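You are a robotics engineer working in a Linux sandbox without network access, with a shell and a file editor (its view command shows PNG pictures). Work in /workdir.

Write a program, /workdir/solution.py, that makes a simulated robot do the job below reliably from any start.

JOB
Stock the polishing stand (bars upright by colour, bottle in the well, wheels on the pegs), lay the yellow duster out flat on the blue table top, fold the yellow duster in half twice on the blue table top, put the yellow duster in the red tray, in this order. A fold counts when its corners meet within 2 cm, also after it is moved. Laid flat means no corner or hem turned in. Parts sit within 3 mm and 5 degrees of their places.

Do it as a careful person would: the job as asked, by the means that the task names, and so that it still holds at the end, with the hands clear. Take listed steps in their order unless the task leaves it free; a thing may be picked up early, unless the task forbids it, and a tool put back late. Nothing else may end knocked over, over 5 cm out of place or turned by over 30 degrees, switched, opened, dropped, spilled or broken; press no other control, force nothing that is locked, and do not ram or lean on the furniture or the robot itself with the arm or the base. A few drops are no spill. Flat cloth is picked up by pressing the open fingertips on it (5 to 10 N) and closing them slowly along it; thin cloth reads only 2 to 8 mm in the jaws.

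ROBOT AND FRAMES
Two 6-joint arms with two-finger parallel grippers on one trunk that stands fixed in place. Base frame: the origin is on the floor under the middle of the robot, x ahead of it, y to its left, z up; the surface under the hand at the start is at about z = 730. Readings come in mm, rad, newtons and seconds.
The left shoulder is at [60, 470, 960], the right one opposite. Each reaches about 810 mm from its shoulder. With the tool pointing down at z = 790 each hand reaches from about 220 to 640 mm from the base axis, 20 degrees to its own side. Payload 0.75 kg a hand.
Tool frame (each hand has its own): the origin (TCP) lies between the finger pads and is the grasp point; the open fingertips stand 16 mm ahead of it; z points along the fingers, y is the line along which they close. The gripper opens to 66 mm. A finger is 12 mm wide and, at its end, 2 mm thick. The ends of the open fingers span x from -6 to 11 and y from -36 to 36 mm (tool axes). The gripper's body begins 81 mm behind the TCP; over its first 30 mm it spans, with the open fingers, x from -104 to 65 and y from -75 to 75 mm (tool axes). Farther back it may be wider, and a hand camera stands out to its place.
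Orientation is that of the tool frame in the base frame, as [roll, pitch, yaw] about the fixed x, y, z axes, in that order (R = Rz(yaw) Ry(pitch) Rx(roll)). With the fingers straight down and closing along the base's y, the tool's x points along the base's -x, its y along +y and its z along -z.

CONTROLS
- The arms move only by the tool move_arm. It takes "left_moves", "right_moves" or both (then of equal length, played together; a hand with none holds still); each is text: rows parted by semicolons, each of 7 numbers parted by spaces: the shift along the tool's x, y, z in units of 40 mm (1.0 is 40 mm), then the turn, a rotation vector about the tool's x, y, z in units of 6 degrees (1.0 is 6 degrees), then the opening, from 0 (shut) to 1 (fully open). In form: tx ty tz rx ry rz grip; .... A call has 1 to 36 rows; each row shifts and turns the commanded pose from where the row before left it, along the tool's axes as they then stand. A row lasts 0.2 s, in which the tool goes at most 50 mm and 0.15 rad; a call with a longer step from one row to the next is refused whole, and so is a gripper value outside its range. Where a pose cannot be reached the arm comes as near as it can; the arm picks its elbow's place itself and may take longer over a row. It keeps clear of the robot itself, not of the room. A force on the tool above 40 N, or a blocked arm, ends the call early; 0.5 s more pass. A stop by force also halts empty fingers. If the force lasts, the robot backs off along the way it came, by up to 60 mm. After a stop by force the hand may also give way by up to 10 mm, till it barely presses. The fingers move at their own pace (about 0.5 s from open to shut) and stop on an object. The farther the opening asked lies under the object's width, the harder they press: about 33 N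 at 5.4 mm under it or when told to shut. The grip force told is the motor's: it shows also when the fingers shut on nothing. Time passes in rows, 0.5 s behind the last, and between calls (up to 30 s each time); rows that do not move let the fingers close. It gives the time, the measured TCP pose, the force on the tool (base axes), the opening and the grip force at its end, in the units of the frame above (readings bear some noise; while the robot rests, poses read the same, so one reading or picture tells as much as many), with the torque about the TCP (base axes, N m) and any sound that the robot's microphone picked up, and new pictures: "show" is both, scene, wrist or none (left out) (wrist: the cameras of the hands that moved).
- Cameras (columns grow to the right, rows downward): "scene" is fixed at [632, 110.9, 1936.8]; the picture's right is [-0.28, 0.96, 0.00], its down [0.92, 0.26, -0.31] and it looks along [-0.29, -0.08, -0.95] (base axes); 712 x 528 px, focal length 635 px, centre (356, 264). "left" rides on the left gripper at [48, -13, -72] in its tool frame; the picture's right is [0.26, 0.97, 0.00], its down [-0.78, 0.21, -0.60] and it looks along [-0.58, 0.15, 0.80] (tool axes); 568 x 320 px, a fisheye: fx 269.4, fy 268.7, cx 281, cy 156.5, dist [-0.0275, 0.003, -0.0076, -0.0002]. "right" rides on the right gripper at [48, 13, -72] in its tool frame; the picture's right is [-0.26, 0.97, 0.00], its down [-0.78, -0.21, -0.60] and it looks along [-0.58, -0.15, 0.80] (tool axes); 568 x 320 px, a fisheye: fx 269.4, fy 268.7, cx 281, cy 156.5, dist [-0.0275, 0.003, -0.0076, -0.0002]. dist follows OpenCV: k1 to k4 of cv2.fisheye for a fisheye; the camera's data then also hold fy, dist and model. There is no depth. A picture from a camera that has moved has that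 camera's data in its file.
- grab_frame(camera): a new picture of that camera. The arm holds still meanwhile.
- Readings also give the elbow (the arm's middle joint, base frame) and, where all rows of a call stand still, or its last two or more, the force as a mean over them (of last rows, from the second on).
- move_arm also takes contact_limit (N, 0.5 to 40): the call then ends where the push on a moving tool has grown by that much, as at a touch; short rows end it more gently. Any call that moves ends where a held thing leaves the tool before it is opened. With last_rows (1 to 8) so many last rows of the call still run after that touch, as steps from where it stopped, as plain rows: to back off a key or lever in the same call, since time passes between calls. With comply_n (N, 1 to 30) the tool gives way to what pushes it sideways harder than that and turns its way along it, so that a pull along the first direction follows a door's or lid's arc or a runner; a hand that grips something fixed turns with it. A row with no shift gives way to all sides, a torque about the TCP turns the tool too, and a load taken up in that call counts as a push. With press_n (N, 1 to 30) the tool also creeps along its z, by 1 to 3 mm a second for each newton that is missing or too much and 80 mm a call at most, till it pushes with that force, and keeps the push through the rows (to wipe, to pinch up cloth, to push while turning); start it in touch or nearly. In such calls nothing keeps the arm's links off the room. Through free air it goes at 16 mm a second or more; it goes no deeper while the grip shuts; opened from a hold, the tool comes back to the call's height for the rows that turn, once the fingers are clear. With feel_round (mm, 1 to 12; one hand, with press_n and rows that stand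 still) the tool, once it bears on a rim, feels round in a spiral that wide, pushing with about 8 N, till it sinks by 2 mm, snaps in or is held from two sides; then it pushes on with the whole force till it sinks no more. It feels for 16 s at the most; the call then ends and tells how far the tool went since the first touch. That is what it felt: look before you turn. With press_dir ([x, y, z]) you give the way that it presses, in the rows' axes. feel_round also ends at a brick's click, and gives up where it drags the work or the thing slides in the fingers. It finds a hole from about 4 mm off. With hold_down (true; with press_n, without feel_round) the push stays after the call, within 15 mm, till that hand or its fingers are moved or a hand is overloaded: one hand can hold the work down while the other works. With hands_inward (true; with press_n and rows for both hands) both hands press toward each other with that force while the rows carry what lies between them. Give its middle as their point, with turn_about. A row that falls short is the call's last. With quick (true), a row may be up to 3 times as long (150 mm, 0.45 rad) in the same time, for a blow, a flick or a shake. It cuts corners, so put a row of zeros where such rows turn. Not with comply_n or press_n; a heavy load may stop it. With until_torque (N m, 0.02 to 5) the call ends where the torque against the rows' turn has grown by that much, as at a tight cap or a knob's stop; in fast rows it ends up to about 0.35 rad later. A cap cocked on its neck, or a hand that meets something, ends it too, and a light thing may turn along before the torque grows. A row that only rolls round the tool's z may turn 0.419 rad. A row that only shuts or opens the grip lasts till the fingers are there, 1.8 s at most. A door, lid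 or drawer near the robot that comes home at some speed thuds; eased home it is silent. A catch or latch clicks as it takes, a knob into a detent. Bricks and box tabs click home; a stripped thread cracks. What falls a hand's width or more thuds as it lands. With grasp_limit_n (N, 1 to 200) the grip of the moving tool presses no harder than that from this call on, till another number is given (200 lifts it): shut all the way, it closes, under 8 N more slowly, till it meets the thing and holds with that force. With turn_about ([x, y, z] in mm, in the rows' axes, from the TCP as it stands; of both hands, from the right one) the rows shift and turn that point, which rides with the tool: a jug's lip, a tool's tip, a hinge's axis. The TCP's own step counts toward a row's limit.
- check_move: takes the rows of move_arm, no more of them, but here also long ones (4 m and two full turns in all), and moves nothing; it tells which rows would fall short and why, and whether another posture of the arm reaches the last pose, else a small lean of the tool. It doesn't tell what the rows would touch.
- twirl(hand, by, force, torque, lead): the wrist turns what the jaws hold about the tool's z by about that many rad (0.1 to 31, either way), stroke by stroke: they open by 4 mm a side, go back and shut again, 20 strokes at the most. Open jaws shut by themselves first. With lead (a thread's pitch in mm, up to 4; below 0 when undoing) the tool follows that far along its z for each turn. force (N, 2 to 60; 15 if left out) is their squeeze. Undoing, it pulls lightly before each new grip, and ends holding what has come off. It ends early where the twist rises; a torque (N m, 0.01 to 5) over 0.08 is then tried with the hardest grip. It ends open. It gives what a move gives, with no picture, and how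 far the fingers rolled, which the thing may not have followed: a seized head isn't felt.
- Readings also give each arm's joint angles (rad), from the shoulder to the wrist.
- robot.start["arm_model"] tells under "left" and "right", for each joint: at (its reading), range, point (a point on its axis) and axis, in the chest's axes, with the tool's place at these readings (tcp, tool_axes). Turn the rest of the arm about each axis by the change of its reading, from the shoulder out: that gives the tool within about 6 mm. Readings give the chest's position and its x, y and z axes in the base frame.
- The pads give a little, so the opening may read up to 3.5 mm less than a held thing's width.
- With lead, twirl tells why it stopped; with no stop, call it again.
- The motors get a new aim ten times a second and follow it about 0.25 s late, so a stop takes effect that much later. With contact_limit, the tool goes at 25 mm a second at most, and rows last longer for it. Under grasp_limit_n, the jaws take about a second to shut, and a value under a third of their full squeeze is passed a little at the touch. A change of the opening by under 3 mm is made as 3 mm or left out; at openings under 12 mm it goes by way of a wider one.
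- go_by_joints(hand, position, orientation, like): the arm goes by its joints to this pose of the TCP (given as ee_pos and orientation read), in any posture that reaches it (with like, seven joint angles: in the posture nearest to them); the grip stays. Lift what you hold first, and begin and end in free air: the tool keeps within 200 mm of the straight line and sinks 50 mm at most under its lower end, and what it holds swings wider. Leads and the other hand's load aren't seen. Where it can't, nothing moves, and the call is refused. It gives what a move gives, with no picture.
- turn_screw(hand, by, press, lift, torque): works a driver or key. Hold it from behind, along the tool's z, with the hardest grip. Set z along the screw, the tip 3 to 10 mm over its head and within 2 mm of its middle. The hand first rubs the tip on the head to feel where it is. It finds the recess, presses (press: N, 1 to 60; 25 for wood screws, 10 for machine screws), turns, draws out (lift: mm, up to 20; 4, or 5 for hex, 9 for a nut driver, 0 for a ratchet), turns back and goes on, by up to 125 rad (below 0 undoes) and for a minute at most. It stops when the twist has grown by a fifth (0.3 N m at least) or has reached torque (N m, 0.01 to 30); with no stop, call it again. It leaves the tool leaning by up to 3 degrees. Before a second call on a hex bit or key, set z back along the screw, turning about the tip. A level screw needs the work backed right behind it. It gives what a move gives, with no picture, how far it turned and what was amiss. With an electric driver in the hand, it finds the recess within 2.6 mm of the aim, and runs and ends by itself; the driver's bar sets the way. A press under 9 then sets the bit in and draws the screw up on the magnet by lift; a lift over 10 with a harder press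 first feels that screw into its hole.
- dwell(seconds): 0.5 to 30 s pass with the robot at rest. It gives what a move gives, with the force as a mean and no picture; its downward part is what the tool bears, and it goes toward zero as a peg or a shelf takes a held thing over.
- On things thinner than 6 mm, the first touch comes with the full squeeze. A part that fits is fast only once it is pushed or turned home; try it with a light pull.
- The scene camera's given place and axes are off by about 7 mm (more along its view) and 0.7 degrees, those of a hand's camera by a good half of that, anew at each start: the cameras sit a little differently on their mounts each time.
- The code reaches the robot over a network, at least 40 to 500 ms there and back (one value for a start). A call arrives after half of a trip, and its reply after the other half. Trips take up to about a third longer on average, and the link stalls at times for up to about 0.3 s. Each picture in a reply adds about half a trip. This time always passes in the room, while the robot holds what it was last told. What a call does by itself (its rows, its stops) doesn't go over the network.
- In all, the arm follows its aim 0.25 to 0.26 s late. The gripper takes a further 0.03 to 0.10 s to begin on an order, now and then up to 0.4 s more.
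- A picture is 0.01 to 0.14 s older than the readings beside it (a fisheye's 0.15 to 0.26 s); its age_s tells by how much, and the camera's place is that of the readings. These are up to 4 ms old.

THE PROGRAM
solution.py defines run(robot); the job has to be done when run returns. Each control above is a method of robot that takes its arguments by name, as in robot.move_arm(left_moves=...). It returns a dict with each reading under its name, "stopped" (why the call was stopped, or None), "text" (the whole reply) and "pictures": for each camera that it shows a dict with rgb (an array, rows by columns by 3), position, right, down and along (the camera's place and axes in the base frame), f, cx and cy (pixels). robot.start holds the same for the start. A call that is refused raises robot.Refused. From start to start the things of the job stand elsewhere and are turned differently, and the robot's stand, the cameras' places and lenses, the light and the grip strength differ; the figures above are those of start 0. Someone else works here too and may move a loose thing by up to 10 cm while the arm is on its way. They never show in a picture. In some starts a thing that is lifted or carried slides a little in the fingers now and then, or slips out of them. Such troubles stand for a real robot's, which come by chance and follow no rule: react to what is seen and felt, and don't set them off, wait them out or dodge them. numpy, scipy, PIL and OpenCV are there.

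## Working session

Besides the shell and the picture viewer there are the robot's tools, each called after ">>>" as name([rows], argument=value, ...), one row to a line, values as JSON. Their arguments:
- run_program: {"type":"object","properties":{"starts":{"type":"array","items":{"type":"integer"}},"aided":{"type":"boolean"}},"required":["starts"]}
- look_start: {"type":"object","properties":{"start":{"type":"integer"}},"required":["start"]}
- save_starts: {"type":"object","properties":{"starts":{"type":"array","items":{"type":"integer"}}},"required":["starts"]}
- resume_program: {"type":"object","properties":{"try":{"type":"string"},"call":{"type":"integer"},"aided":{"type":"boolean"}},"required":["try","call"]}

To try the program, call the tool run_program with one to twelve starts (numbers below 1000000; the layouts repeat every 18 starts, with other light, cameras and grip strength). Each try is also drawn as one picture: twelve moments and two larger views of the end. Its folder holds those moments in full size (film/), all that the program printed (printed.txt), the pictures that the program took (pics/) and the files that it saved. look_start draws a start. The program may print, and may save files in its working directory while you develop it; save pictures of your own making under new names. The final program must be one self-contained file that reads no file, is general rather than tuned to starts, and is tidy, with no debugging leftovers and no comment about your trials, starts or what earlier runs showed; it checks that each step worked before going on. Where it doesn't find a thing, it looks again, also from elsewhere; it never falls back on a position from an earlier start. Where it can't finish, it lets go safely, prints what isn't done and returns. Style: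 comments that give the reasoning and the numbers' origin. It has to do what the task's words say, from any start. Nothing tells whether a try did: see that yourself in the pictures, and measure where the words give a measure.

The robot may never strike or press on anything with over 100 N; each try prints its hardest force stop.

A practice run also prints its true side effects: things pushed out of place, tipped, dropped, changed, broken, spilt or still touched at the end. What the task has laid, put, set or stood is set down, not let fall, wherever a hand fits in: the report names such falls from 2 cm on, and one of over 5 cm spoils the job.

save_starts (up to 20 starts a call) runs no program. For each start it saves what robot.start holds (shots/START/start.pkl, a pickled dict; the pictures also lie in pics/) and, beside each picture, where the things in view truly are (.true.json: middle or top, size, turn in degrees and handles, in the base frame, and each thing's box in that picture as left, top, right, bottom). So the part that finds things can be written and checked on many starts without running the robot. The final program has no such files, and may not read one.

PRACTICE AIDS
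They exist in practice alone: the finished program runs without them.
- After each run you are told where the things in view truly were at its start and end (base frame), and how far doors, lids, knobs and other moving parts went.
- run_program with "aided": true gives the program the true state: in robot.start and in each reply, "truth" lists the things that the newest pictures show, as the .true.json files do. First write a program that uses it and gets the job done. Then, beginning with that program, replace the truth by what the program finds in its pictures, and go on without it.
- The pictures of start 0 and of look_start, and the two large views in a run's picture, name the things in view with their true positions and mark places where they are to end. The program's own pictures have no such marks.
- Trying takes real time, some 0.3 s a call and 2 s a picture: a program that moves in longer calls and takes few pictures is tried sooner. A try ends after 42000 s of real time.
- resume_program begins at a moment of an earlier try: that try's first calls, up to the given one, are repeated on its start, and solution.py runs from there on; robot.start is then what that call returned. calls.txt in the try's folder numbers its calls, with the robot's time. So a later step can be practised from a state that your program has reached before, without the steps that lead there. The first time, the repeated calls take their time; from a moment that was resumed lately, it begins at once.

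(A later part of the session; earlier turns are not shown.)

View /workdir/v/a.png

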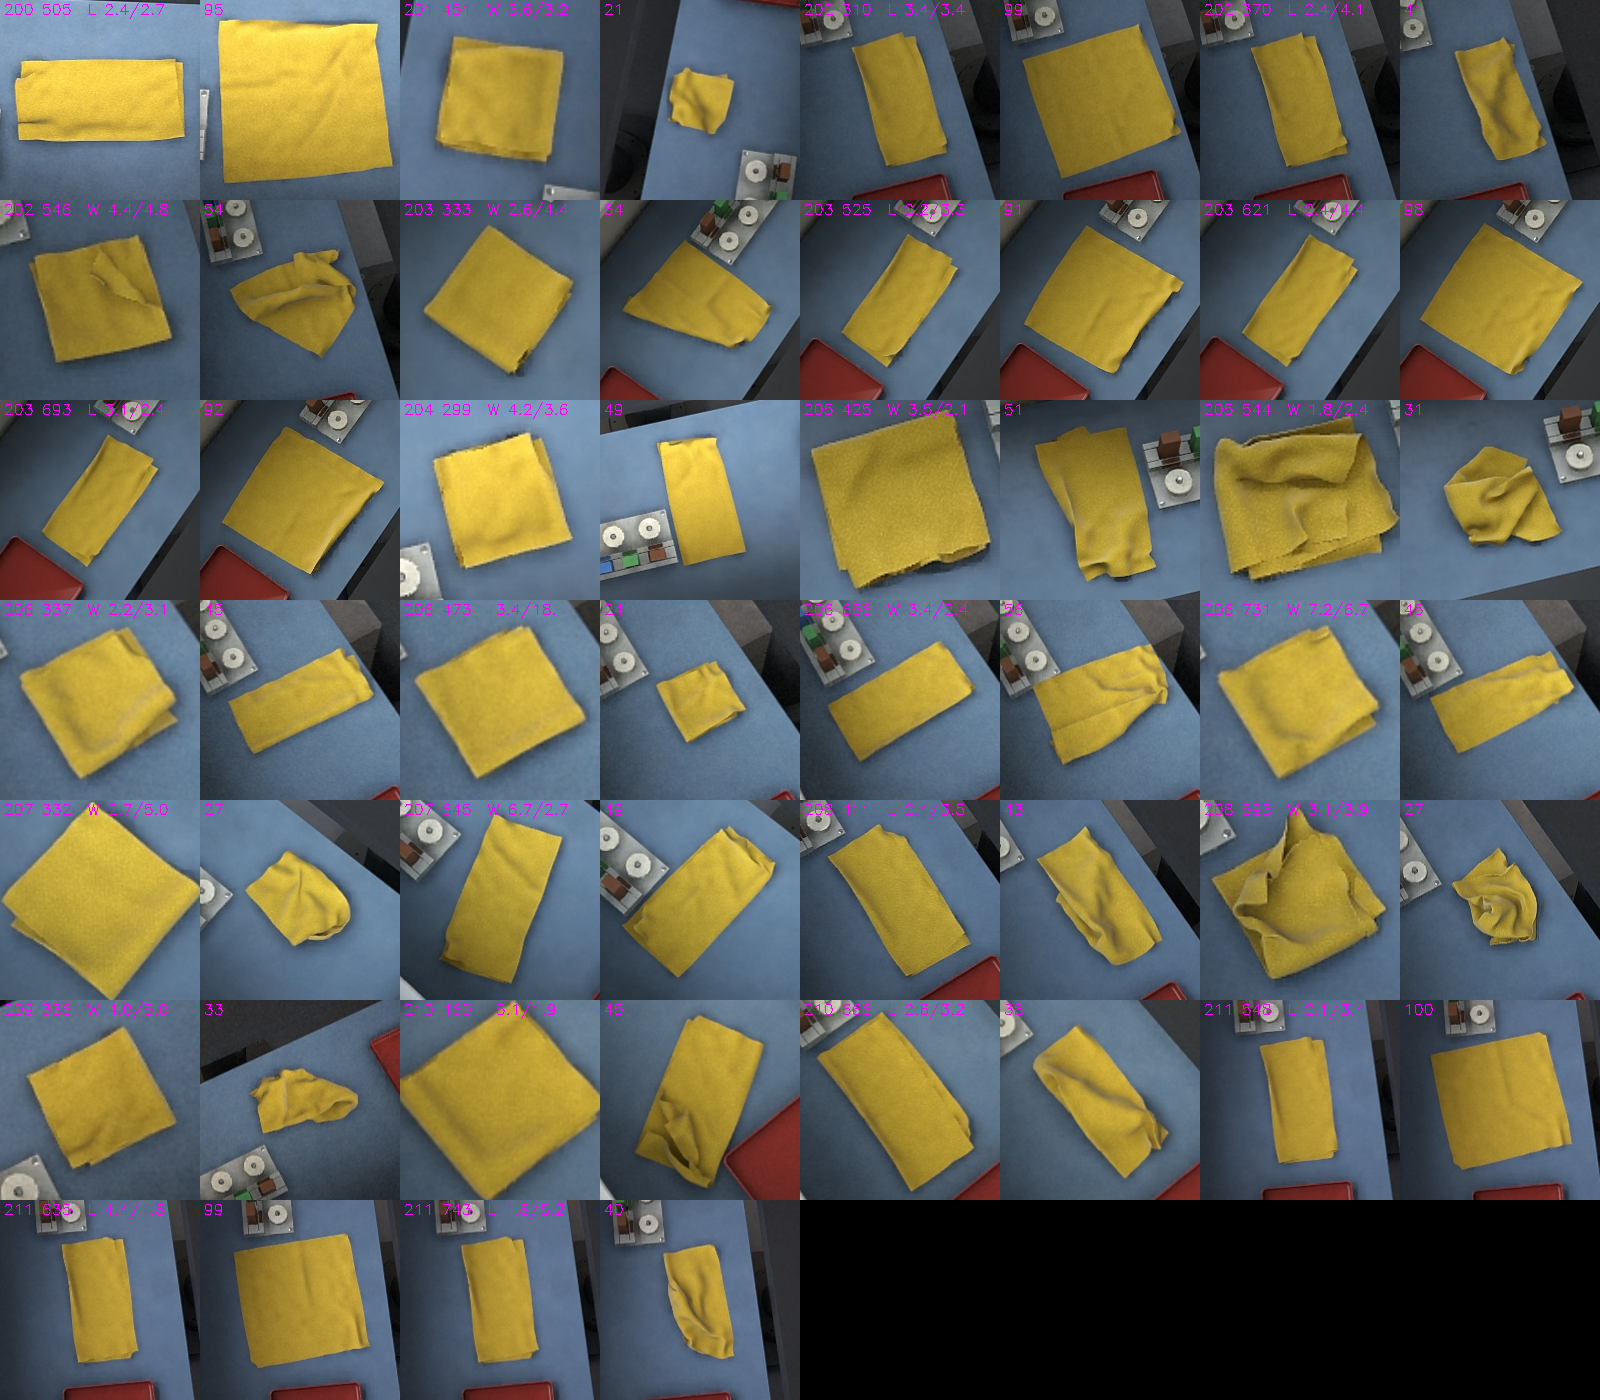

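```bash
cd /workdir && python3 - <<'E'
def between(f,a,b,new):
    s=open(f).read(); i=s.index(a); j=s.index(b,i); open(f,'w').write(s[:i]+new+s[j:])
between('src/80_fold.py','    def unfold(self):','    def slid(','''    def unfold(self):
        """Undo the folds in turn, each by the top layer's hem. Returns the letter of the last move, if any.

        Hung from any other place, a duster that has been folded falls into the same folds again.
        """
        def layered(cloth):
            size = cloth.frame()[2]
            return size.min() < HALF + 45 and cloth.area > 0.8 * size.prod()

        cloth, quarter, free = self.duster(), -np.pi / 2, (self.bed[0], np.mean(self.lane))
        if not layered(cloth):
            return ""
        if cloth.middle[1] > self.lane[1]:                  # in the tray there is no room to turn it
            self.trail(cloth, sorted(cloth.corners(), key=lambda corner: corner.point @ (-self.open_side, 1)), 12)
            return "T"
        if cloth.frame()[2].max() < HALF + 70:
            self.lay_by_top(cloth, quarter)
            cloth = self.duster()
            if not layered(cloth) or cloth.frame()[2][0] < SIDE - 45:
                return "W"
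        elif self.open_side > 0:                            # the strip has to come off the rim before it is turned
            cloth = self.slid(self.slid(cloth, 0.0, free), quarter, free)
        else:
            quarter = 0.0
        self.lay_by_top(cloth, quarter * self.open_side)
        return "L"

    def lay_by_top(self, cloth, turn):
        """Turn the folded duster, pinch its top layer alone behind the near edge, and lay it out by that."""
        size = cloth.frame()[2][::-1 if turn else 1]
        cloth = self.slid(cloth, turn, (self.bed[0] - HALF + 45, max(self.lane[0] + 25, -size[1] / 2)) + size / 2)
        right, left = (max(cloth.rectangle(), key=lambda corner: corner @ (-1, way)) for way in (-1, 1))
        trim = 12 * unit(left - right)                      # the top layer may end short of the outline
        hem = Hem(left - trim, right + trim, 1, size[1] > HALF + 70)
        grip = self.hem_grip(cloth, hem, True, 13)
        if not grip:
            raise Lost
        self.lay_back(hem, grip)
        self.release()

''')
E
cat > dev/main_f.py <<'E'
LIMIT = 55 * 60
_next = Spreader.next_move
class Timeout(Exception): pass
def _limited(self, *a):
    if time.time() - _STATE['w0'] > LIMIT: raise Timeout
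    return _next(self, *a)
Spreader.next_move = _limited
_unfold = Folder.unfold
def _unfold2(self):
    if time.time() - _STATE['w0'] > LIMIT: raise Timeout
    return _unfold(self)
Folder.unfold = _unfold2
_run, _attempt = run, Worker.attempt
def _noted(self, work, words):
    ok = _attempt(self, work, words); note('DONE' if ok else 'UNDONE', words); checkpoint(self)
    return ok
Worker.attempt = _noted
def run(robot):
    try:
        _run(Spy(robot))
    except Exception:
        note(traceback.format_exc())
E
./b.sh main_f; cd dev; python3 - <<'E'
s=open('t125.py').read()
s=s.replace("src=open('/workdir/dev/main_f.py').read(); exec(src[src.index('def packet_views'):src.index('_report =')],lib.__dict__)\n","lib.note=lambda *a:None; Cloth.corner_gap=lambda *a:0; Cloth.flare=lambda *a:0\n")
s=s[:s.index("  lib.true_heights")]+'''  for fl in (0,20):
    w=W(); c=view(360,np.r_[w.bed-b0-(6,4),0],2); w.look=lambda *a:c.view; w.corner_flares(c); w.flares=np.array([[fl,fl],[0,0]]); w.fold_first(c); print('  F1',w.open_side,' '.join(w.worst))
  s=np.array([max(317,T[0]-143)-350,d[1],0])
  for side in (1,-1):
    for n,sh in ((380,0),(397,0),(397,1)):
      w=W(); w.open_side=side; c=view(n,s,7.5)
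      if sh: c=view(n,s+np.r_[w.tray.p[:2]-c.middle,0],11.5)
      o=[]; w.look=lambda a:(o.append((a.name[0],round((a.pose*w.mount(a)).p[2]-730),round(np.arccos(-a.pose.R[2,2])/DEG))),c.view)[1]; w.corners_meet(c,17); print('  PV',side,n,o,' '.join(w.worst),end='')
    print()
    for n in (380,397):
        w=W(); w.open_side=side; st=[view(n,s,5)]; w.duster=lambda:st[-1]; sl=w.slide; lb=w.lay_back
        def mv(c,a,g): v=c.view; P=Pose(np.r_[g,0],rot_z(a))*Pose(np.r_[-c.middle,0],np.eye(3)); v.pose=P*v.pose; st.append(cloth_in(v,5))
        w.slide=lambda *a:(sl(*a),mv(*a)); w.lay_back=lambda *a:(lb(*a),mv(view(380,s,5),np.pi/2,w.bed+(10,0))); print('  UN',side,n,w.unfold(),' '.join(w.worst),end='')
    print()
'''
open('t125.py','w').write(s)
E
time python3 t125.py
```

```text
T (493, 230)
  F1 1 
  F1 1 
  PV 1 380 [('l', 168, 4), ('l', 146, 6)]   PV 1 397 [('l', 146, 6)]   PV 1 397 [('l', 150, 4)] 
  UN 1 380 L   UN 1 397 L 18:l7/0.09 19:l10/0.10
  PV -1 380 [('l', 168, 4), ('l', 146, 4)]   PV -1 397 [('l', 146, 4)]   PV -1 397 [('l', 150, 4)] 
  UN -1 380 L   UN -1 397 L 18:l7/0.09 19:l10/0.10
T (493, 180)
  F1 1 
  F1 1 
  PV 1 380 [('l', 168, 4), ('l', 146, 6)]   PV 1 397 [('l', 146, 6)]   PV 1 397 [('l', 150, 4)] 
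  UN 1 380 L   UN 1 397 L 18:l4/0.06 19:l8/0.12
  PV -1 380 [('l', 168, 4), ('l', 146, 4)]   PV -1 397 [('l', 146, 4)]   PV -1 397 [('l', 150, 4)] 
  UN -1 380 L   UN -1 397 L 18:l4/0.06 19:l8/0.12
T (493, 80)
  F1 1 
  F1 -1 
  PV 1 380 [('l', 168, 4), ('r', 184, 30)]   PV 1 397 [('r', 146, 12)]   PV 1 397 [('l', 150, 4)] 
  UN 1 380 L   UN 1 397 L 
  PV -1 380 [('l', 168, 4), ('l', 146, 4)]   PV -1 397 [('l', 146, 4)]   PV -1 397 [('l', 150, 4)] 
  UN -1 380 L   UN -1 397 L 
T (442, 30)
  F1 1 
  F1 -1 
  PV 1 380 [('l', 168, 4), ('r', 146, 4)]   PV 1 397 [('r', 146, 4)]   PV 1 397 [('l', 150, 4)] 
  UN 1 380 L   UN 1 397 L 
  PV -1 380 [('l', 168, 4), ('l', 146, 4)]   PV -1 397 [('l', 146, 4)]   PV -1 397 [('l', 150, 4)] 
  UN -1 380 L   UN -1 397 L 
T (442, 130)
  F1 1 
  F1 -1 
  PV 1 380 [('l', 168, 4), ('l', 146, 10)]   PV 1 397 [('l', 146, 10)]   PV 1 397 [('l', 150, 4)] 
  UN 1 380 L   UN 1 397 L 18:l0/0.29 19:l3/0.30
  PV -1 380 [('l', 168, 4), ('l', 146, 4)]   PV -1 397 [('l', 146, 4)]   PV -1 397 [('l', 150, 4)] 
  UN -1 380 L   UN -1 397 L 18:l0/0.29 19:l3/0.30
T (393, 30)
  F1 1 
  F1 -1 
  PV 1 380 [('l', 168, 4), ('r', 146, 4)]   PV 1 397 [('r', 146, 4)]   PV 1 397 [('l', 150, 6)] 
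  UN 1 380 L   UN 1 397 L 
  PV -1 380 [('l', 168, 4), ('l', 146, 4)]   PV -1 397 [('l', 146, 4)]   PV -1 397 [('l', 150, 4)] 
  UN -1 380 L   UN -1 397 L 
T (393, 80)
  F1 1 
  F1 -1 
  PV 1 380 [('l', 168, 4), ('r', 146, 9)]   PV 1 397 [('r', 146, 8)]   PV 1 397 [('l', 150, 4)] 
  UN 1 380 L   UN 1 397 L 
  PV -1 380 [('l', 168, 4), ('l', 146, 4)]   PV -1 397 [('l', 146, 4)]   PV -1 397 [('l', 150, 4)] 
  UN -1 380 L   UN -1 397 L 
real	1m54.561s
user	1m54.442s
sys	0m0.544s
```

```bash
cd /workdir && python3 - <<'E'
def sub(f,a,b):
    s=open(f).read(); assert s.count(a)==1,(f,a,s.count(a)); open(f,'w').write(s.replace(a,b))
def between(f,a,b,new):
    s=open(f).read(); i=s.index(a); j=s.index(b,i); open(f,'w').write(s[:i]+new+s[j:])
F='src/80_fold.py'
between(F,'        if cloth.frame()[2].max() < HALF + 70:','    def lay_by_top','''        turns = [0.0, quarter, quarter] if self.open_side > 0 else [0.0]        # bring the strip's open edge to the front
        if cloth.frame()[2].max() < HALF + 70:
            self.lay_by_top(cloth, quarter)
            cloth, turns = self.duster(), [0.0, quarter * self.open_side]
            if not layered(cloth) or cloth.frame()[2][0] < SIDE - 45:
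                return "W"
        for turn in turns[:-1]:
            cloth = self.slid(cloth, turn, (self.bed[0], np.mean(self.lane)))
        self.lay_by_top(cloth, turns[-1])
        return "L"

''')
sub(F,'cloth, quarter, free = self.duster(), -np.pi / 2, (self.bed[0], np.mean(self.lane))','cloth, quarter = self.duster(), -np.pi / 2')
sub(F,'Hem(left - trim, right + trim, 1,','Hem(right + trim, left - trim, -1,')
E
./b.sh main_f; python3 -m pyflakes solution.py 2>/dev/null | head; df -h /workdir | tail -1
```

```text
/dev/vda        252G   21G   61G  26% /
```

>>> run_program(starts=[212,213,214,215,216,217,218,219,220,223,226,228], aided=true)

```text
start 212: the program ran to its end; ended at 1908 s after 696 calls; force stops 0; side effects: none; picture: runs/170_start212/film.png
truly, at the start (base frame, mm): compound bar middle [445.0, 32.0, 766.0], turned 137.0 degrees; compound bar middle [444.0, -128.0, 766.0], turned -6.0 degrees; compound bar middle [417.0, -54.0, 766.0], turned -107.0 degrees; felt wheel middle [330.0, 157.0, 739.0], turned -156.0 degrees; felt wheel middle [351.0, -107.0, 739.0], turned -137.0 degrees; felt wheel middle [327.0, -242.0, 739.0], turned 165.0 degrees; polish bottle middle [398.0, -195.0, 770.0], turned 3.0 degrees; yellow duster middle [512.0, 187.0, 750.0], its own corners [[528.0, 154.0, 734.0], [502.0, 55.0, 733.0], [471.0, 214.0, 771.0], [568.0, 287.0, 731.0]], 30% lying open; blue table top top [493.0, 180.0, 730.0], turned 90.0 degrees; red tray top [450.0, 475.0, 734.0], turned 90.0 degrees; red tray middle [450.0, 475.0, 742.0], turned -90.0 degrees
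truly, at the end (base frame, mm): compound bar middle [562.0, -42.0, 774.0], turned 91.0 degrees; compound bar middle [563.0, -101.0, 774.0], turned 90.0 degrees; compound bar middle [562.0, -161.0, 774.0], turned -90.0 degrees; felt wheel middle [500.0, -130.0, 747.0], turned 160.0 degrees; felt wheel middle [500.0, -46.0, 747.0], turned -157.0 degrees; felt wheel middle [500.0, -214.0, 747.0], turned 134.0 degrees; polish bottle middle [560.0, -229.0, 778.0], turned 27.0 degrees; yellow duster middle [445.0, 192.0, 742.0], its own corners [[574.0, 326.0, 735.0], [456.0, 155.0, 734.0], [281.0, 108.0, 731.0], [434.0, 122.0, 731.0]], 31% lying open; blue table top top [493.0, 180.0, 730.0], turned 90.0 degrees; red tray top [450.0, 475.0, 734.0], turned 90.0 degrees; brown spares box left lid wing middle [332.0, -585.0, 731.0], turned to 0.0 degrees (shut 90.0, open 0.0); brown spares box left back ear middle [322.0, -695.0, 731.0], turned to 0.0 degrees (shut 90.0, open 0.0); brown spares box lid middle [428.0, -588.0, 731.0], turned to 0.0 degrees (shut 90.0, open 0.0); white tray middle [192.0, 782.0, 740.0], turned 0.0 degrees; brown spares box back wall middle [428.0, -695.0, 731.0], turned to -0.0 degrees (shut 90.0, open 0.0); brown spares box left side middle [321.0, -807.0, 731.0], turned to 0.0 degrees (shut 90.0, open 0.0)
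truly, parts that move: brown spares box left back ear turns from 90 (shut) to 0 (open) degrees: 0 at the start, 0 to 0 on the way, 0 at the end; brown spares box left lid wing turns from 90 (shut) to 0 (open) degrees: 0 at the start, 0 to 0 on the way, 0 at the end; brown spares box lid turns from 90 (shut) to 0 (open) degrees: 0 at the start, 0 to 0 on the way, 0 at the end; brown spares box back wall turns from 90 (shut) to 0 (open) degrees: -0 at the start, -0 to -0 on the way, -0 at the end; brown spares box left side turns from 90 (shut) to 0 (open) degrees: 0 at the start, 0 to 0 on the way, 0 at the end; brown spares box lid flap turns from 90 (shut) to 0 (open) degrees: 0 at the start, 0 to 0 on the way, 0 at the end; brown spares box right lid wing turns from 90 (shut) to 0 (open) degrees: 0 at the start, 0 to 0 on the way, 0 at the end
The duster came out untidy, and is spread anew.

start 213: the program ran to its end; ended at 2007 s after 779 calls; force stops 0; side effects: none; picture: runs/170_start213/film.png
truly, at the start (base frame, mm): compound bar middle [278.0, -211.0, 766.0], turned -1.0 degrees; compound bar middle [360.0, -339.0, 766.0], turned -139.0 degrees; compound bar middle [455.0, -104.0, 766.0], turned 71.0 degrees; felt wheel middle [338.0, -164.0, 739.0], turned -2.0 degrees; felt wheel middle [256.0, -295.0, 739.0], turned 87.0 degrees; felt wheel middle [259.0, -405.0, 739.0], turned 161.0 degrees; polish bottle middle [374.0, -437.0, 770.0], turned 135.0 degrees; yellow duster middle [432.0, 44.0, 746.0], its own corners [[447.0, 15.0, 731.0], [398.0, -89.0, 746.0], [387.0, 67.0, 766.0], [510.0, 132.0, 731.0]], 31% lying open; blue table top top [442.0, 30.0, 730.0], turned 90.0 degrees; red tray top [400.0, 325.0, 734.0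], turned 90.0 degrees; red tray middle [400.0, 325.0, 742.0], turned -90.0 degrees; brown spares box lid flap middle [378.0, -637.0, 731.0], turned to 0.0 degrees (shut 90.0, open 0.0)
truly, at the end (base frame, mm): compound bar middle [512.0, -192.0, 774.0], turned -91.0 degrees; compound bar middle [513.0, -251.0, 774.0], turned -89.0 degrees; compound bar middle [513.0, -312.0, 774.0], turned 90.0 degrees; felt wheel middle [450.0, -280.0, 747.0], turned -33.0 degrees; felt wheel middle [451.0, -364.0, 747.0], turned 104.0 degrees; felt wheel middle [450.0, -196.0, 747.0], turned 136.0 degrees; polish bottle middle [511.0, -380.0, 778.0], turned -164.0 degrees; yellow duster middle [428.0, -43.0, 736.0], its own corners [[548.0, -108.0, 736.0], [603.0, -4.0, 731.0], [403.0, -95.0, 748.0], [261.0, -106.0, 738.0]], 50% lying open; blue table top top [442.0, 30.0, 730.0], turned 90.0 degrees; red tray top [400.0, 325.0, 734.0], turned 90.0 degrees; brown spares box left lid wing middle [282.0, -735.0, 731.0], turned to 0.0 degrees (shut 90.0, open 0.0); brown spares box lid flap middle [378.0, -637.0, 731.0], turned to 0.0 degrees (shut 90.0, open 0.0); white tray middle [142.0, 632.0, 740.0], turned 0.0 degrees; brown spares box lid middle [378.0, -738.0, 731.0], turned to 0.0 degrees (shut 90.0, open 0.0); brown spares box left back ear middle [272.0, -845.0, 731.0], turned to 0.0 degrees (shut 90.0, open 0.0); brown spares box right lid wing middle [474.0, -735.0, 731.0], turned to 0.0 degrees (shut 90.0, open 0.0)
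truly, parts that move: brown spares box lid flap turns from 90 (shut) to 0 (open) degrees: 0 at the start, 0 to 0 on the way, 0 at the end; brown spares box left lid wing turns from 90 (shut) to 0 (open) degrees: 0 at the start, 0 to 0 on the way, 0 at the end; brown spares box lid turns from 90 (shut) to 0 (open) degrees: 0 at the start, 0 to 0 on the way, 0 at the end; brown spares box left back ear turns from 90 (shut) to 0 (open) degrees: 0 at the start, 0 to 0 on the way, 0 at the end; brown spares box right lid wing turns from 90 (shut) to 0 (open) degrees: 0 at the start, 0 to 0 on the way, 0 at the end; brown spares box back wall turns from 90 (shut) to 0 (open) degrees: -0 at the start, -0 to -0 on the way, -0 at the end; brown spares box right back ear turns from 90 (shut) to 0 (open) degrees: 0 at the start, 0 to 0 on the way, 0 at the end
The duster came out untidy, and is spread anew.
The duster came out untidy, and is spread anew.
The duster came out untidy, and is spread anew.

start 214: the program ran to its end; ended at 2098 s after 874 calls; force stops 0; side effects: none; picture: runs/170_start214/film.png
truly, at the start (base frame, mm): compound bar middle [360.0, -129.0, 766.0], turned 3.0 degrees; compound bar middle [372.0, -204.0, 766.0], turned -154.0 degrees; compound bar middle [310.0, -19.0, 766.0], turned -135.0 degrees; felt wheel middle [278.0, -126.0, 739.0], turned 48.0 degrees; felt wheel middle [266.0, -218.0, 739.0], turned 81.0 degrees; felt wheel middle [254.0, -313.0, 739.0], turned 100.0 degrees; polish bottle middle [352.0, -348.0, 770.0], turned 39.0 degrees; yellow duster middle [416.0, 105.0, 744.0], its own corners [[435.0, 77.0, 731.0], [417.0, -27.0, 731.0], [353.0, 119.0, 752.0], [447.0, 214.0, 732.0]], 32% lying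 open; blue table top top [442.0, 80.0, 730.0], turned 90.0 degrees; red tray top [400.0, 375.0, 734.0], turned 90.0 degrees; red tray middle [400.0, 375.0, 742.0], turned -90.0 degrees
truly, at the end (base frame, mm): compound bar middle [513.0, -143.0, 774.0], turned -89.0 degrees; compound bar middle [512.0, -202.0, 774.0], turned -90.0 degrees; compound bar middle [513.0, -262.0, 774.0], turned -90.0 degrees; felt wheel middle [450.0, -314.0, 747.0], turned -17.0 degrees; felt wheel middle [450.0, -229.0, 747.0], turned 96.0 degrees; felt wheel middle [450.0, -146.0, 747.0], turned 81.0 degrees; polish bottle middle [511.0, -330.0, 778.0], turned 13.0 degrees; yellow duster middle [407.0, 68.0, 732.0], its own corners [[271.0, -84.0, 731.0], [259.0, 209.0, 731.0], [538.0, 216.0, 731.0], [545.0, -72.0, 731.0]], 97% lying open; blue table top top [442.0, 80.0, 730.0], turned 90.0 degrees; red tray top [400.0, 375.0, 734.0], turned 90.0 degrees; brown spares box left lid wing middle [282.0, -685.0, 731.0], turned to 0.0 degrees (shut 90.0, open 0.0); brown spares box lid flap middle [378.0, -587.0, 731.0], turned to 0.0 degrees (shut 90.0, open 0.0); brown spares box lid middle [378.0, -688.0, 731.0], turned to 0.0 degrees (shut 90.0, open 0.0); white tray middle [142.0, 682.0, 740.0], turned 0.0 degrees; brown spares box left back ear middle [272.0, -795.0, 731.0], turned to 0.0 degrees (shut 90.0, open 0.0); brown spares box back wall middle [378.0, -795.0, 731.0], turned to -0.0 degrees (shut 90.0, open 0.0)
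truly, parts that move: brown spares box left lid wing turns from 90 (shut) to 0 (open) degrees: 0 at the start, 0 to 0 on the way, 0 at the end; brown spares box lid turns from 90 (shut) to 0 (open) degrees: 0 at the start, 0 to 0 on the way, 0 at the end; brown spares box lid flap turns from 90 (shut) to 0 (open) degrees: 0 at the start, 0 to 0 on the way, 0 at the end; brown spares box left back ear turns from 90 (shut) to 0 (open) degrees: 0 at the start, 0 to 0 on the way, 0 at the end; brown spares box back wall turns from 90 (shut) to 0 (open) degrees: -0 at the start, -0 to -0 on the way, -0 at the end; brown spares box right lid wing turns from 90 (shut) to 0 (open) degrees: 0 at the start, 0 to 0 on the way, 0 at the end; brown spares box right back ear turns from 90 (shut) to 0 (open) degrees: 0 at the start, 0 to 0 on the way, 0 at the end
The duster came out untidy, and is spread anew.
The duster came out untidy, and is spread anew.
The duster came out untidy, and is spread anew.
The duster came out untidy, and is spread anew.

start 215: the program ran to its end; ended at 2039 s after 731 calls; force stops 2, the hardest at 46 N; side effects: none; picture: runs/170_start215/film.png
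truly, at the start (base frame, mm): compound bar middle [407.0, -51.0, 766.0], turned -80.0 degrees; compound bar middle [421.0, -119.0, 766.0], turned -76.0 degrees; compound bar middle [377.0, 6.0, 766.0], turned -104.0 degrees; felt wheel middle [392.0, 130.0, 739.0], turned 67.0 degrees; felt wheel middle [311.0, -42.0, 739.0], turned -116.0 degrees; felt wheel middle [343.0, -187.0, 739.0], turned 129.0 degrees; polish bottle middle [435.0, -209.0, 770.0], turned -18.0 degrees; yellow duster middle [508.0, 230.0, 747.0], its own corners [[535.0, 212.0, 731.0], [530.0, 92.0, 731.0], [436.0, 221.0, 767.0], [556.0, 346.0, 731.0]], 30% lying open; blue table top top [493.0, 230.0, 730.0], turned 90.0 degrees; red tray top [450.0, 525.0, 734.0], turned 90.0 degrees; red tray middle [450.0, 525.0, 742.0], turned -90.0 degrees
truly, at the end (base frame, mm): compound bar middle [563.0, 9.0, 774.0], turned -90.0 degrees; compound bar middle [562.0, -51.0, 774.0], turned -90.0 degrees; compound bar middle [562.0, -112.0, 774.0], turned -90.0 degrees; felt wheel middle [500.0, -80.0, 747.0], turned 56.0 degrees; felt wheel middle [500.0, -164.0, 747.0], turned -167.0 degrees; felt wheel middle [500.0, 5.0, 747.0], turned -73.0 degrees; polish bottle middle [560.0, -179.0, 778.0], turned -8.0 degrees; yellow duster middle [405.0, 248.0, 737.0], its own corners [[290.0, 148.0, 746.0], [396.0, 379.0, 731.0], [479.0, 368.0, 731.0], [423.0, 107.0, 739.0]], 43% lying open; blue table top top [493.0, 230.0, 730.0], turned 90.0 degrees; red tray top [450.0, 525.0, 734.0], turned 90.0 degrees; brown spares box left back ear middle [322.0, -645.0, 731.0], turned to 0.0 degrees (shut 90.0, open 0.0); brown spares box left lid wing middle [332.0, -535.0, 731.0], turned to 0.0 degrees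 (shut 90.0, open 0.0); brown spares box left side middle [321.0, -757.0, 731.0], turned to 0.0 degrees (shut 90.0, open 0.0); brown spares box back wall middle [428.0, -645.0, 731.0], turned to -0.0 degrees (shut 90.0, open 0.0); brown spares box lid middle [428.0, -538.0, 731.0], turned to 0.0 degrees (shut 90.0, open 0.0); white tray middle [192.0, 832.0, 740.0], turned 0.0 degrees
truly, parts that move: brown spares box left back ear turns from 90 (shut) to 0 (open) degrees: 0 at the start, 0 to 0 on the way, 0 at the end; brown spares box left lid wing turns from 90 (shut) to 0 (open) degrees: 0 at the start, 0 to 0 on the way, 0 at the end; brown spares box left side turns from 90 (shut) to 0 (open) degrees: 0 at the start, 0 to 0 on the way, 0 at the end; brown spares box back wall turns from 90 (shut) to 0 (open) degrees: -0 at the start, -0 to -0 on the way, -0 at the end; brown spares box lid turns from 90 (shut) to 0 (open) degrees: 0 at the start, 0 to 0 on the way, 0 at the end; brown spares box lid flap turns from 90 (shut) to 0 (open) degrees: 0 at the start, 0 to 0 on the way, 0 at the end; brown spares box right lid wing turns from 90 (shut) to 0 (open) degrees: 0 at the start, 0 to 0 on the way, 0 at the end
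The duster came out untidy, and is spread anew.

start 216: the program ran to its end; ended at 1973 s after 766 calls; force stops 0; side effects: none; picture: runs/170_start216/film.png
truly, at the start (base frame, mm): compound bar middle [380.0, -221.0, 766.0], turned -118.0 degrees; compound bar middle [386.0, -277.0, 766.0], turned 44.0 degrees; compound bar middle [316.0, 28.0, 766.0], turned 109.0 degrees; felt wheel middle [332.0, -69.0, 739.0], turned 58.0 degrees; felt wheel middle [305.0, -216.0, 739.0], turned 76.0 degrees; felt wheel middle [303.0, -331.0, 739.0], turned 110.0 degrees; polish bottle middle [433.0, -380.0, 770.0], turned -48.0 degrees; yellow duster middle [505.0, 97.0, 750.0], its own corners [[527.0, 59.0, 731.0], [508.0, -37.0, 733.0], [458.0, 104.0, 799.0], [561.0, 197.0, 731.0]], 30% lying open; blue table top top [492.0, 80.0, 730.0], turned 90.0 degrees; red tray top [450.0, 375.0, 734.0], turned 90.0 degrees; red tray middle [450.0, 375.0, 742.0], turned -90.0 degrees
truly, at the end (base frame, mm): compound bar middle [563.0, -142.0, 774.0], turned -90.0 degrees; compound bar middle [563.0, -202.0, 774.0], turned 90.0 degrees; compound bar middle [563.0, -261.0, 774.0], turned 91.0 degrees; felt wheel middle [500.0, -230.0, 747.0], turned 4.0 degrees; felt wheel middle [500.0, -146.0, 747.0], turned 41.0 degrees; felt wheel middle [500.0, -314.0, 747.0], turned 92.0 degrees; polish bottle middle [561.0, -330.0, 778.0], turned -27.0 degrees; yellow duster middle [422.0, 76.0, 732.0], its own corners [[271.0, -62.0, 743.0], [281.0, 222.0, 741.0], [571.0, 220.0, 731.0], [535.0, -54.0, 742.0]], 98% lying open; blue table top top [492.0, 80.0, 730.0], turned 90.0 degrees; red tray top [450.0, 375.0, 734.0], turned 90.0 degrees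; brown spares box left lid wing middle [332.0, -685.0, 731.0], turned to 0.0 degrees (shut 90.0, open 0.0); white tray middle [192.0, 682.0, 740.0], turned 0.0 degrees; brown spares box lid flap middle [428.0, -586.0, 731.0], turned to 0.0 degrees (shut 90.0, open 0.0); brown spares box lid middle [428.0, -688.0, 731.0], turned to 0.0 degrees (shut 90.0, open 0.0); brown spares box left back ear middle [322.0, -795.0, 731.0], turned to 0.0 degrees (shut 90.0, open 0.0); clothes brush middle [202.0, 870.0, 778.0], turned 14.0 degrees
truly, parts that move: brown spares box left lid wing turns from 90 (shut) to 0 (open) degrees: 0 at the start, 0 to 0 on the way, 0 at the end; brown spares box lid flap turns from 90 (shut) to 0 (open) degrees: 0 at the start, 0 to 0 on the way, 0 at the end; brown spares box lid turns from 90 (shut) to 0 (open) degrees: 0 at the start, 0 to 0 on the way, 0 at the end; brown spares box left back ear turns from 90 (shut) to 0 (open) degrees: 0 at the start, 0 to 0 on the way, 0 at the end; brown spares box back wall turns from 90 (shut) to 0 (open) degrees: -0 at the start, -0 to -0 on the way, -0 at the end; brown spares box right lid wing turns from 90 (shut) to 0 (open) degrees: 0 at the start, 0 to 0 on the way, 0 at the end; brown spares box left side turns from 90 (shut) to 0 (open) degrees: 0 at the start, 0 to 0 on the way, 0 at the end; brown spares box right side turns from 90 (shut) to 0 (open) degrees: 0 at the start, 0 to 0 on the way, 0 at the end
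The duster came out untidy, and is spread anew.

start 217: the program ran to its end; ended at 2037 s after 784 calls; force stops 0; side effects: none; picture: runs/170_start217/film.png
truly, at the start (base frame, mm): compound bar middle [346.0, -251.0, 766.0], turned -25.0 degrees; compound bar middle [393.0, -380.0, 766.0], turned -12.0 degrees; compound bar middle [450.0, -95.0, 766.0], turned 85.0 degrees; felt wheel middle [331.0, -138.0, 739.0], turned 109.0 degrees; felt wheel middle [270.0, -233.0, 739.0], turned -90.0 degrees; felt wheel middle [272.0, -318.0, 739.0], turned 6.0 degrees; polish bottle middle [460.0, -449.0, 770.0], turned 62.0 degrees; yellow duster middle [494.0, 43.0, 746.0], its own corners [[521.0, 18.0, 731.0], [486.0, -81.0, 769.0], [434.0, 42.0, 763.0], [547.0, 149.0, 731.0]], 29% lying open; blue table top top [442.0, 30.0, 730.0], turned 90.0 degrees; red tray top [400.0, 325.0, 734.0], turned 90.0 degrees; red tray middle [400.0, 325.0, 742.0], turned -90.0 degrees
truly, at the end (base frame, mm): compound bar middle [513.0, -191.0, 774.0], turned -90.0 degrees; compound bar middle [512.0, -252.0, 774.0], turned 90.0 degrees; compound bar middle [513.0, -311.0, 774.0], turned 90.0 degrees; felt wheel middle [450.0, -280.0, 747.0], turned 71.0 degrees; felt wheel middle [451.0, -364.0, 747.0], turned -111.0 degrees; felt wheel middle [450.0, -196.0, 747.0], turned 12.0 degrees; polish bottle middle [511.0, -380.0, 778.0], turned 93.0 degrees; yellow duster middle [409.0, 16.0, 735.0], its own corners [[318.0, -2.0, 733.0], [268.0, -103.0, 731.0], [543.0, -122.0, 731.0], [530.0, 157.0, 740.0]], 76% lying open; blue table top top [442.0, 30.0, 730.0], turned 90.0 degrees; red tray top [400.0, 325.0, 734.0], turned 90.0 degrees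; brown spares box left lid wing middle [282.0, -735.0, 731.0], turned to 0.0 degrees (shut 90.0, open 0.0); brown spares box lid flap middle [378.0, -636.0, 731.0], turned to 0.0 degrees (shut 90.0, open 0.0); white tray middle [142.0, 632.0, 740.0], turned 0.0 degrees; brown spares box lid middle [378.0, -738.0, 731.0], turned to 0.0 degrees (shut 90.0, open 0.0); brown spares box left back ear middle [272.0, -845.0, 731.0], turned to 0.0 degrees (shut 90.0, open 0.0); folded blue shorts middle [180.0, 845.0, 754.0], turned 1.0 degrees
truly, parts that move: brown spares box left lid wing turns from 90 (shut) to 0 (open) degrees: 0 at the start, 0 to 0 on the way, 0 at the end; brown spares box lid flap turns from 90 (shut) to 0 (open) degrees: 0 at the start, 0 to 0 on the way, 0 at the end; brown spares box lid turns from 90 (shut) to 0 (open) degrees: 0 at the start, 0 to 0 on the way, 0 at the end; brown spares box left back ear turns from 90 (shut) to 0 (open) degrees: 0 at the start, 0 to 0 on the way, 0 at the end; brown spares box right lid wing turns from 90 (shut) to 0 (open) degrees: 0 at the start, 0 to 0 on the way, 0 at the end; brown spares box back wall turns from 90 (shut) to 0 (open) degrees: -0 at the start, -0 to -0 on the way, -0 at the end
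The duster came out untidy, and is spread anew.
The duster came out untidy, and is spread anew.

start 218: the program ran to its end; ended at 2066 s after 748 calls; force stops 0; side effects: none; picture: runs/170_start218/film.png
truly, at the start (base frame, mm): compound bar middle [365.0, -97.0, 766.0], turned -58.0 degrees; compound bar middle [350.0, -277.0, 766.0], turned -146.0 degrees; compound bar middle [358.0, 100.0, 766.0], turned -93.0 degrees; felt wheel middle [356.0, 11.0, 739.0], turned 157.0 degrees; felt wheel middle [262.0, -129.0, 739.0], turned -120.0 degrees; felt wheel middle [262.0, -318.0, 739.0], turned -33.0 degrees; polish bottle middle [355.0, -344.0, 770.0], turned -60.0 degrees; yellow duster middle [482.0, 165.0, 745.0], its own corners [[507.0, 137.0, 731.0], [481.0, 27.0, 754.0], [413.0, 162.0, 759.0], [507.0, 285.0, 731.0]], 32% lying open; blue table top top [442.0, 130.0, 730.0], turned 90.0 degrees; red tray top [400.0, 425.0, 734.0], turned 90.0 degrees; red tray middle [400.0, 425.0, 742.0], turned -90.0 degrees
truly, at the end (base frame, mm): compound bar middle [511.0, -91.0, 774.0], turned -90.0 degrees; compound bar middle [512.0, -153.0, 774.0], turned -90.0 degrees; compound bar middle [513.0, -212.0, 774.0], turned -90.0 degrees; felt wheel middle [450.0, -180.0, 747.0], turned 112.0 degrees; felt wheel middle [450.0, -264.0, 747.0], turned -106.0 degrees; felt wheel middle [450.0, -96.0, 747.0], turned 121.0 degrees; polish bottle middle [510.0, -280.0, 778.0], turned -16.0 degrees; yellow duster middle [403.0, 139.0, 737.0], its own corners [[337.0, 58.0, 741.0], [349.0, 68.0, 745.0], [359.0, 77.0, 764.0], [363.0, 78.0, 761.0]], 26% lying open; blue table top top [442.0, 130.0, 730.0], turned 90.0 degrees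; red tray top [400.0, 425.0, 734.0], turned 90.0 degrees; brown spares box left lid wing middle [282.0, -635.0, 731.0], turned to 0.0 degrees (shut 90.0, open 0.0); brown spares box lid middle [378.0, -638.0, 731.0], turned to 0.0 degrees (shut 90.0, open 0.0); brown spares box left back ear middle [272.0, -745.0, 731.0], turned to 0.0 degrees (shut 90.0, open 0.0); brown spares box lid flap middle [378.0, -537.0, 731.0], turned to 0.0 degrees (shut 90.0, open 0.0); white tray middle [142.0, 732.0, 740.0], turned 0.0 degrees; brown spares box back wall middle [378.0, -745.0, 731.0], turned to -0.0 degrees (shut 90.0, open 0.0)
truly, parts that move: brown spares box left lid wing turns from 90 (shut) to 0 (open) degrees: 0 at the start, 0 to 0 on the way, 0 at the end; brown spares box lid turns from 90 (shut) to 0 (open) degrees: 0 at the start, 0 to 0 on the way, 0 at the end; brown spares box left back ear turns from 90 (shut) to 0 (open) degrees: 0 at the start, 0 to 0 on the way, 0 at the end; brown spares box lid flap turns from 90 (shut) to 0 (open) degrees: 0 at the start, 0 to 0 on the way, 0 at the end; brown spares box back wall turns from 90 (shut) to 0 (open) degrees: -0 at the start, -0 to -0 on the way, -0 at the end; brown spares box right lid wing turns from 90 (shut) to 0 (open) degrees: 0 at the start, 0 to 0 on the way, 0 at the end; brown spares box left side turns from 90 (shut) to 0 (open) degrees: 0 at the start, 0 to 0 on the way, 0 at the end; brown spares box right back ear turns from 90 (shut) to 0 (open) degrees: 0 at the start, 0 to 0 on the way, 0 at the end
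The duster came out untidy, and is spread anew.
The duster came out untidy, and is spread anew.

start 219: the program ran to its end; ended at 2038 s after 733 calls; force stops 2, the hardest at 53 N; side effects: none; picture: runs/170_start219/film.png
truly, at the start (base frame, mm): compound bar middle [408.0, 40.0, 766.0], turned 84.0 degrees; compound bar middle [397.0, -142.0, 766.0], turned -137.0 degrees; compound bar middle [400.0, 148.0, 766.0], turned -72.0 degrees; felt wheel middle [334.0, 76.0, 739.0], turned -101.0 degrees; felt wheel middle [392.0, -36.0, 739.0], turned 82.0 degrees; felt wheel middle [315.0, -138.0, 739.0], turned 66.0 degrees; polish bottle middle [335.0, -211.0, 770.0], turned -4.0 degrees; yellow duster middle [527.0, 267.0, 745.0], its own corners [[549.0, 228.0, 731.0], [515.0, 124.0, 733.0], [478.0, 260.0, 764.0], [602.0, 371.0, 731.0]], 30% lying open; blue table top top [493.0, 230.0, 730.0], turned 90.0 degrees; red tray top [450.0, 525.0, 734.0], turned 90.0 degrees; red tray middle [450.0, 525.0, 742.0], turned -90.0 degrees
truly, at the end (base frame, mm): compound bar middle [563.0, 7.0, 774.0], turned 90.0 degrees; compound bar middle [562.0, -52.0, 774.0], turned 90.0 degrees; compound bar middle [563.0, -112.0, 774.0], turned -89.0 degrees; felt wheel middle [500.0, -164.0, 747.0], turned -135.0 degrees; felt wheel middle [500.0, -80.0, 747.0], turned 50.0 degrees; felt wheel middle [500.0, 4.0, 747.0], turned 111.0 degrees; polish bottle middle [561.0, -179.0, 778.0], turned 1.0 degrees; yellow duster middle [477.0, 169.0, 738.0], its own corners [[372.0, 162.0, 737.0], [383.0, 14.0, 735.0], [480.0, 236.0, 731.0], [613.0, 209.0, 752.0]], 51% lying open; blue table top top [493.0, 230.0, 730.0], turned 90.0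 degrees; red tray top [450.0, 525.0, 734.0], turned 90.0 degrees; brown spares box left back ear middle [322.0, -645.0, 731.0], turned to 0.0 degrees (shut 90.0, open 0.0); brown spares box left lid wing middle [332.0, -535.0, 731.0], turned to 0.0 degrees (shut 90.0, open 0.0); brown spares box left side middle [321.0, -757.0, 731.0], turned to 0.0 degrees (shut 90.0, open 0.0); brown spares box back wall middle [428.0, -645.0, 731.0], turned to -0.0 degrees (shut 90.0, open 0.0); brown spares box lid middle [428.0, -538.0, 731.0], turned to 0.0 degrees (shut 90.0, open 0.0); brown spares box middle [428.0, -757.0, 731.0], turned 0.0 degrees
truly, parts that move: brown spares box left back ear turns from 90 (shut) to 0 (open) degrees: 0 at the start, 0 to 0 on the way, 0 at the end; brown spares box left lid wing turns from 90 (shut) to 0 (open) degrees: 0 at the start, 0 to 0 on the way, 0 at the end; brown spares box left side turns from 90 (shut) to 0 (open) degrees: 0 at the start, 0 to 0 on the way, 0 at the end; brown spares box back wall turns from 90 (shut) to 0 (open) degrees: -0 at the start, -0 to -0 on the way, -0 at the end; brown spares box lid turns from 90 (shut) to 0 (open) degrees: 0 at the start, 0 to 0 on the way, 0 at the end; brown spares box lid flap turns from 90 (shut) to 0 (open) degrees: 0 at the start, 0 to 0 on the way, 0 at the end; brown spares box right lid wing turns from 90 (shut) to 0 (open) degrees: 0 at the start, 0 to 0 on the way, 0 at the end; brown spares box front wall turns from 90 (shut) to 0 (open) degrees: -0 at the start, -0 to -0 on the way, -0 at the end

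start 220: the program ran to its end; ended at 2078 s after 757 calls; force stops 0; side effects: none; picture: runs/170_start220/film.png
truly, at the start (base frame, mm): compound bar middle [313.0, -194.0, 766.0], turned -53.0 degrees; compound bar middle [411.0, -242.0, 766.0], turned 65.0 degrees; compound bar middle [345.0, 22.0, 766.0], turned -35.0 degrees; felt wheel middle [321.0, -43.0, 739.0], turned -92.0 degrees; felt wheel middle [394.0, -141.0, 739.0], turned 127.0 degrees; felt wheel middle [308.0, -267.0, 739.0], turned -152.0 degrees; polish bottle middle [435.0, -299.0, 770.0], turned -135.0 degrees; yellow duster middle [404.0, 155.0, 745.0], its own corners [[432.0, 129.0, 731.0], [417.0, 13.0, 736.0], [339.0, 176.0, 763.0], [452.0, 263.0, 731.0]], 30% lying open; blue table top top [492.0, 130.0, 730.0], turned 90.0 degrees; red tray top [450.0, 425.0, 734.0], turned 90.0 degrees; red tray middle [450.0, 425.0, 742.0], turned -90.0 degrees; brown spares box lid flap middle [428.0, -536.0, 731.0], turned to 0.0 degrees (shut 90.0, open 0.0)
truly, at the end (base frame, mm): compound bar middle [562.0, -92.0, 774.0], turned 90.0 degrees; compound bar middle [563.0, -152.0, 774.0], turned -90.0 degrees; compound bar middle [563.0, -212.0, 774.0], turned -91.0 degrees; felt wheel middle [500.0, -264.0, 747.0], turned -132.0 degrees; felt wheel middle [500.0, -179.0, 747.0], turned 101.0 degrees; felt wheel middle [500.0, -95.0, 747.0], turned -179.0 degrees; polish bottle middle [561.0, -280.0, 778.0], turned -85.0 degrees; yellow duster middle [385.0, 99.0, 736.0], its own corners [[297.0, -51.0, 738.0], [299.0, 230.0, 731.0], [366.0, 239.0, 733.0], [368.0, -4.0, 732.0]], 54% lying open; blue table top top [492.0, 130.0, 730.0], turned 90.0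 degrees; red tray top [450.0, 425.0, 734.0], turned 90.0 degrees; brown spares box left lid wing middle [332.0, -635.0, 731.0], turned to 0.0 degrees (shut 90.0, open 0.0); white tray middle [192.0, 732.0, 740.0], turned 0.0 degrees; brown spares box left back ear middle [322.0, -745.0, 731.0], turned to 0.0 degrees (shut 90.0, open 0.0); brown spares box lid middle [428.0, -638.0, 731.0], turned to 0.0 degrees (shut 90.0, open 0.0); brown spares box lid flap middle [428.0, -536.0, 731.0], turned to 0.0 degrees (shut 90.0, open 0.0); brown spares box back wall middle [428.0, -745.0, 731.0], turned to -0.0 degrees (shut 90.0, open 0.0)
truly, parts that move: brown spares box lid flap turns from 90 (shut) to 0 (open) degrees: 0 at the start, 0 to 0 on the way, 0 at the end; brown spares box left lid wing turns from 90 (shut) to 0 (open) degrees: 0 at the start, 0 to 0 on the way, 0 at the end; brown spares box left back ear turns from 90 (shut) to 0 (open) degrees: 0 at the start, 0 to 0 on the way, 0 at the end; brown spares box lid turns from 90 (shut) to 0 (open) degrees: 0 at the start, 0 to 0 on the way, 0 at the end; brown spares box back wall turns from 90 (shut) to 0 (open) degrees: -0 at the start, -0 to -0 on the way, -0 at the end; brown spares box right lid wing turns from 90 (shut) to 0 (open) degrees: 0 at the start, 0 to 0 on the way, 0 at the end; brown spares box left side turns from 90 (shut) to 0 (open) degrees: 0 at the start, 0 to 0 on the way, 0 at the end
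The duster came out untidy, and is spread anew.
The duster came out untidy, and is spread anew.

start 223: the program ran to its end; ended at 2099 s after 755 calls; force stops 0; side effects: none; picture: runs/170_start223/film.png
truly, at the start (base frame, mm): compound bar middle [200.0, -67.0, 766.0], turned -53.0 degrees; compound bar middle [324.0, -287.0, 766.0], turned -116.0 degrees; compound bar middle [327.0, -80.0, 766.0], turned -99.0 degrees; felt wheel middle [246.0, 30.0, 739.0], turned -53.0 degrees; felt wheel middle [318.0, -196.0, 739.0], turned 88.0 degrees; felt wheel middle [236.0, -333.0, 739.0], turned 119.0 degrees; polish bottle middle [335.0, -372.0, 770.0], turned 44.0 degrees; yellow duster middle [428.0, 96.0, 746.0], its own corners [[445.0, 62.0, 731.0], [417.0, -46.0, 733.0], [407.0, 166.0, 766.0], [493.0, 189.0, 731.0]], 31% lying open; blue table top top [393.0, 80.0, 730.0], turned 90.0 degrees; red tray top [350.0, 375.0, 734.0], turned 90.0 degrees; brown spares box lid flap middle [328.0, -587.0, 731.0], turned to 0.0 degrees (shut 90.0, open 0.0); brown spares box right lid wing middle [424.0, -685.0, 731.0], turned to 0.0 degrees (shut 90.0, open 0.0); brown spares box lid middle [328.0, -688.0, 731.0], turned to 0.0 degrees (shut 90.0, open 0.0); red tray middle [350.0, 375.0, 742.0], turned -90.0 degrees; brown spares box left lid wing middle [232.0, -685.0, 731.0], turned to 0.0 degrees (shut 90.0, open 0.0); brown spares box right back ear middle [434.0, -795.0, 731.0], turned to 0.0 degrees (shut 90.0, open 0.0)
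truly, at the end (base frame, mm): compound bar middle [462.0, -142.0, 774.0], turned -89.0 degrees; compound bar middle [463.0, -202.0, 774.0], turned -90.0 degrees; compound bar middle [462.0, -262.0, 774.0], turned -89.0 degrees; felt wheel middle [400.0, -230.0, 747.0], turned 130.0 degrees; felt wheel middle [400.0, -313.0, 747.0], turned 69.0 degrees; felt wheel middle [400.0, -146.0, 747.0], turned -107.0 degrees; polish bottle middle [461.0, -329.0, 778.0], turned 68.0 degrees; yellow duster middle [415.0, 107.0, 738.0], its own corners [[276.0, 131.0, 739.0], [416.0, -60.0, 744.0], [297.0, 109.0, 738.0], [490.0, 285.0, 757.0]], 48% lying open; blue table top top [393.0, 80.0, 730.0], turned 90.0 degrees; red tray top [350.0, 375.0, 734.0], turned 90.0 degrees; brown spares box left lid wing middle [232.0, -685.0, 731.0], turned to 0.0 degrees (shut 90.0, open 0.0); brown spares box lid flap middle [328.0, -587.0, 731.0], turned to 0.0 degrees (shut 90.0, open 0.0); brown spares box lid middle [328.0, -688.0, 731.0], turned to 0.0 degrees (shut 90.0, open 0.0); brown spares box right lid wing middle [424.0, -685.0, 731.0], turned to 0.0 degrees (shut 90.0, open 0.0); brown spares box left back ear middle [222.0, -795.0, 731.0], turned to 0.0 degrees (shut 90.0, open 0.0); brown spares box back wall middle [328.0, -795.0, 731.0], turned to -0.0 degrees (shut 90.0, open 0.0)
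truly, parts that move: brown spares box lid flap turns from 90 (shut) to 0 (open) degrees: 0 at the start, 0 to 0 on the way, 0 at the end; brown spares box right lid wing turns from 90 (shut) to 0 (open) degrees: 0 at the start, 0 to 0 on the way, 0 at the end; brown spares box lid turns from 90 (shut) to 0 (open) degrees: 0 at the start, 0 to 0 on the way, 0 at the end; brown spares box left lid wing turns from 90 (shut) to 0 (open) degrees: 0 at the start, 0 to 0 on the way, 0 at the end; brown spares box right back ear turns from 90 (shut) to 0 (open) degrees: 0 at the start, 0 to 0 on the way, 0 at the end; brown spares box left back ear turns from 90 (shut) to 0 (open) degrees: 0 at the start, 0 to 0 on the way, 0 at the end; brown spares box back wall turns from 90 (shut) to 0 (open) degrees: -0 at the start, -0 to -0 on the way, -0 at the end
The duster came out untidy, and is spread anew.
The duster came out untidy, and is spread anew.

start 226: the program ran to its end; ended at 2090 s after 748 calls; force stops 0; side effects: none; picture: runs/170_start226/film.png
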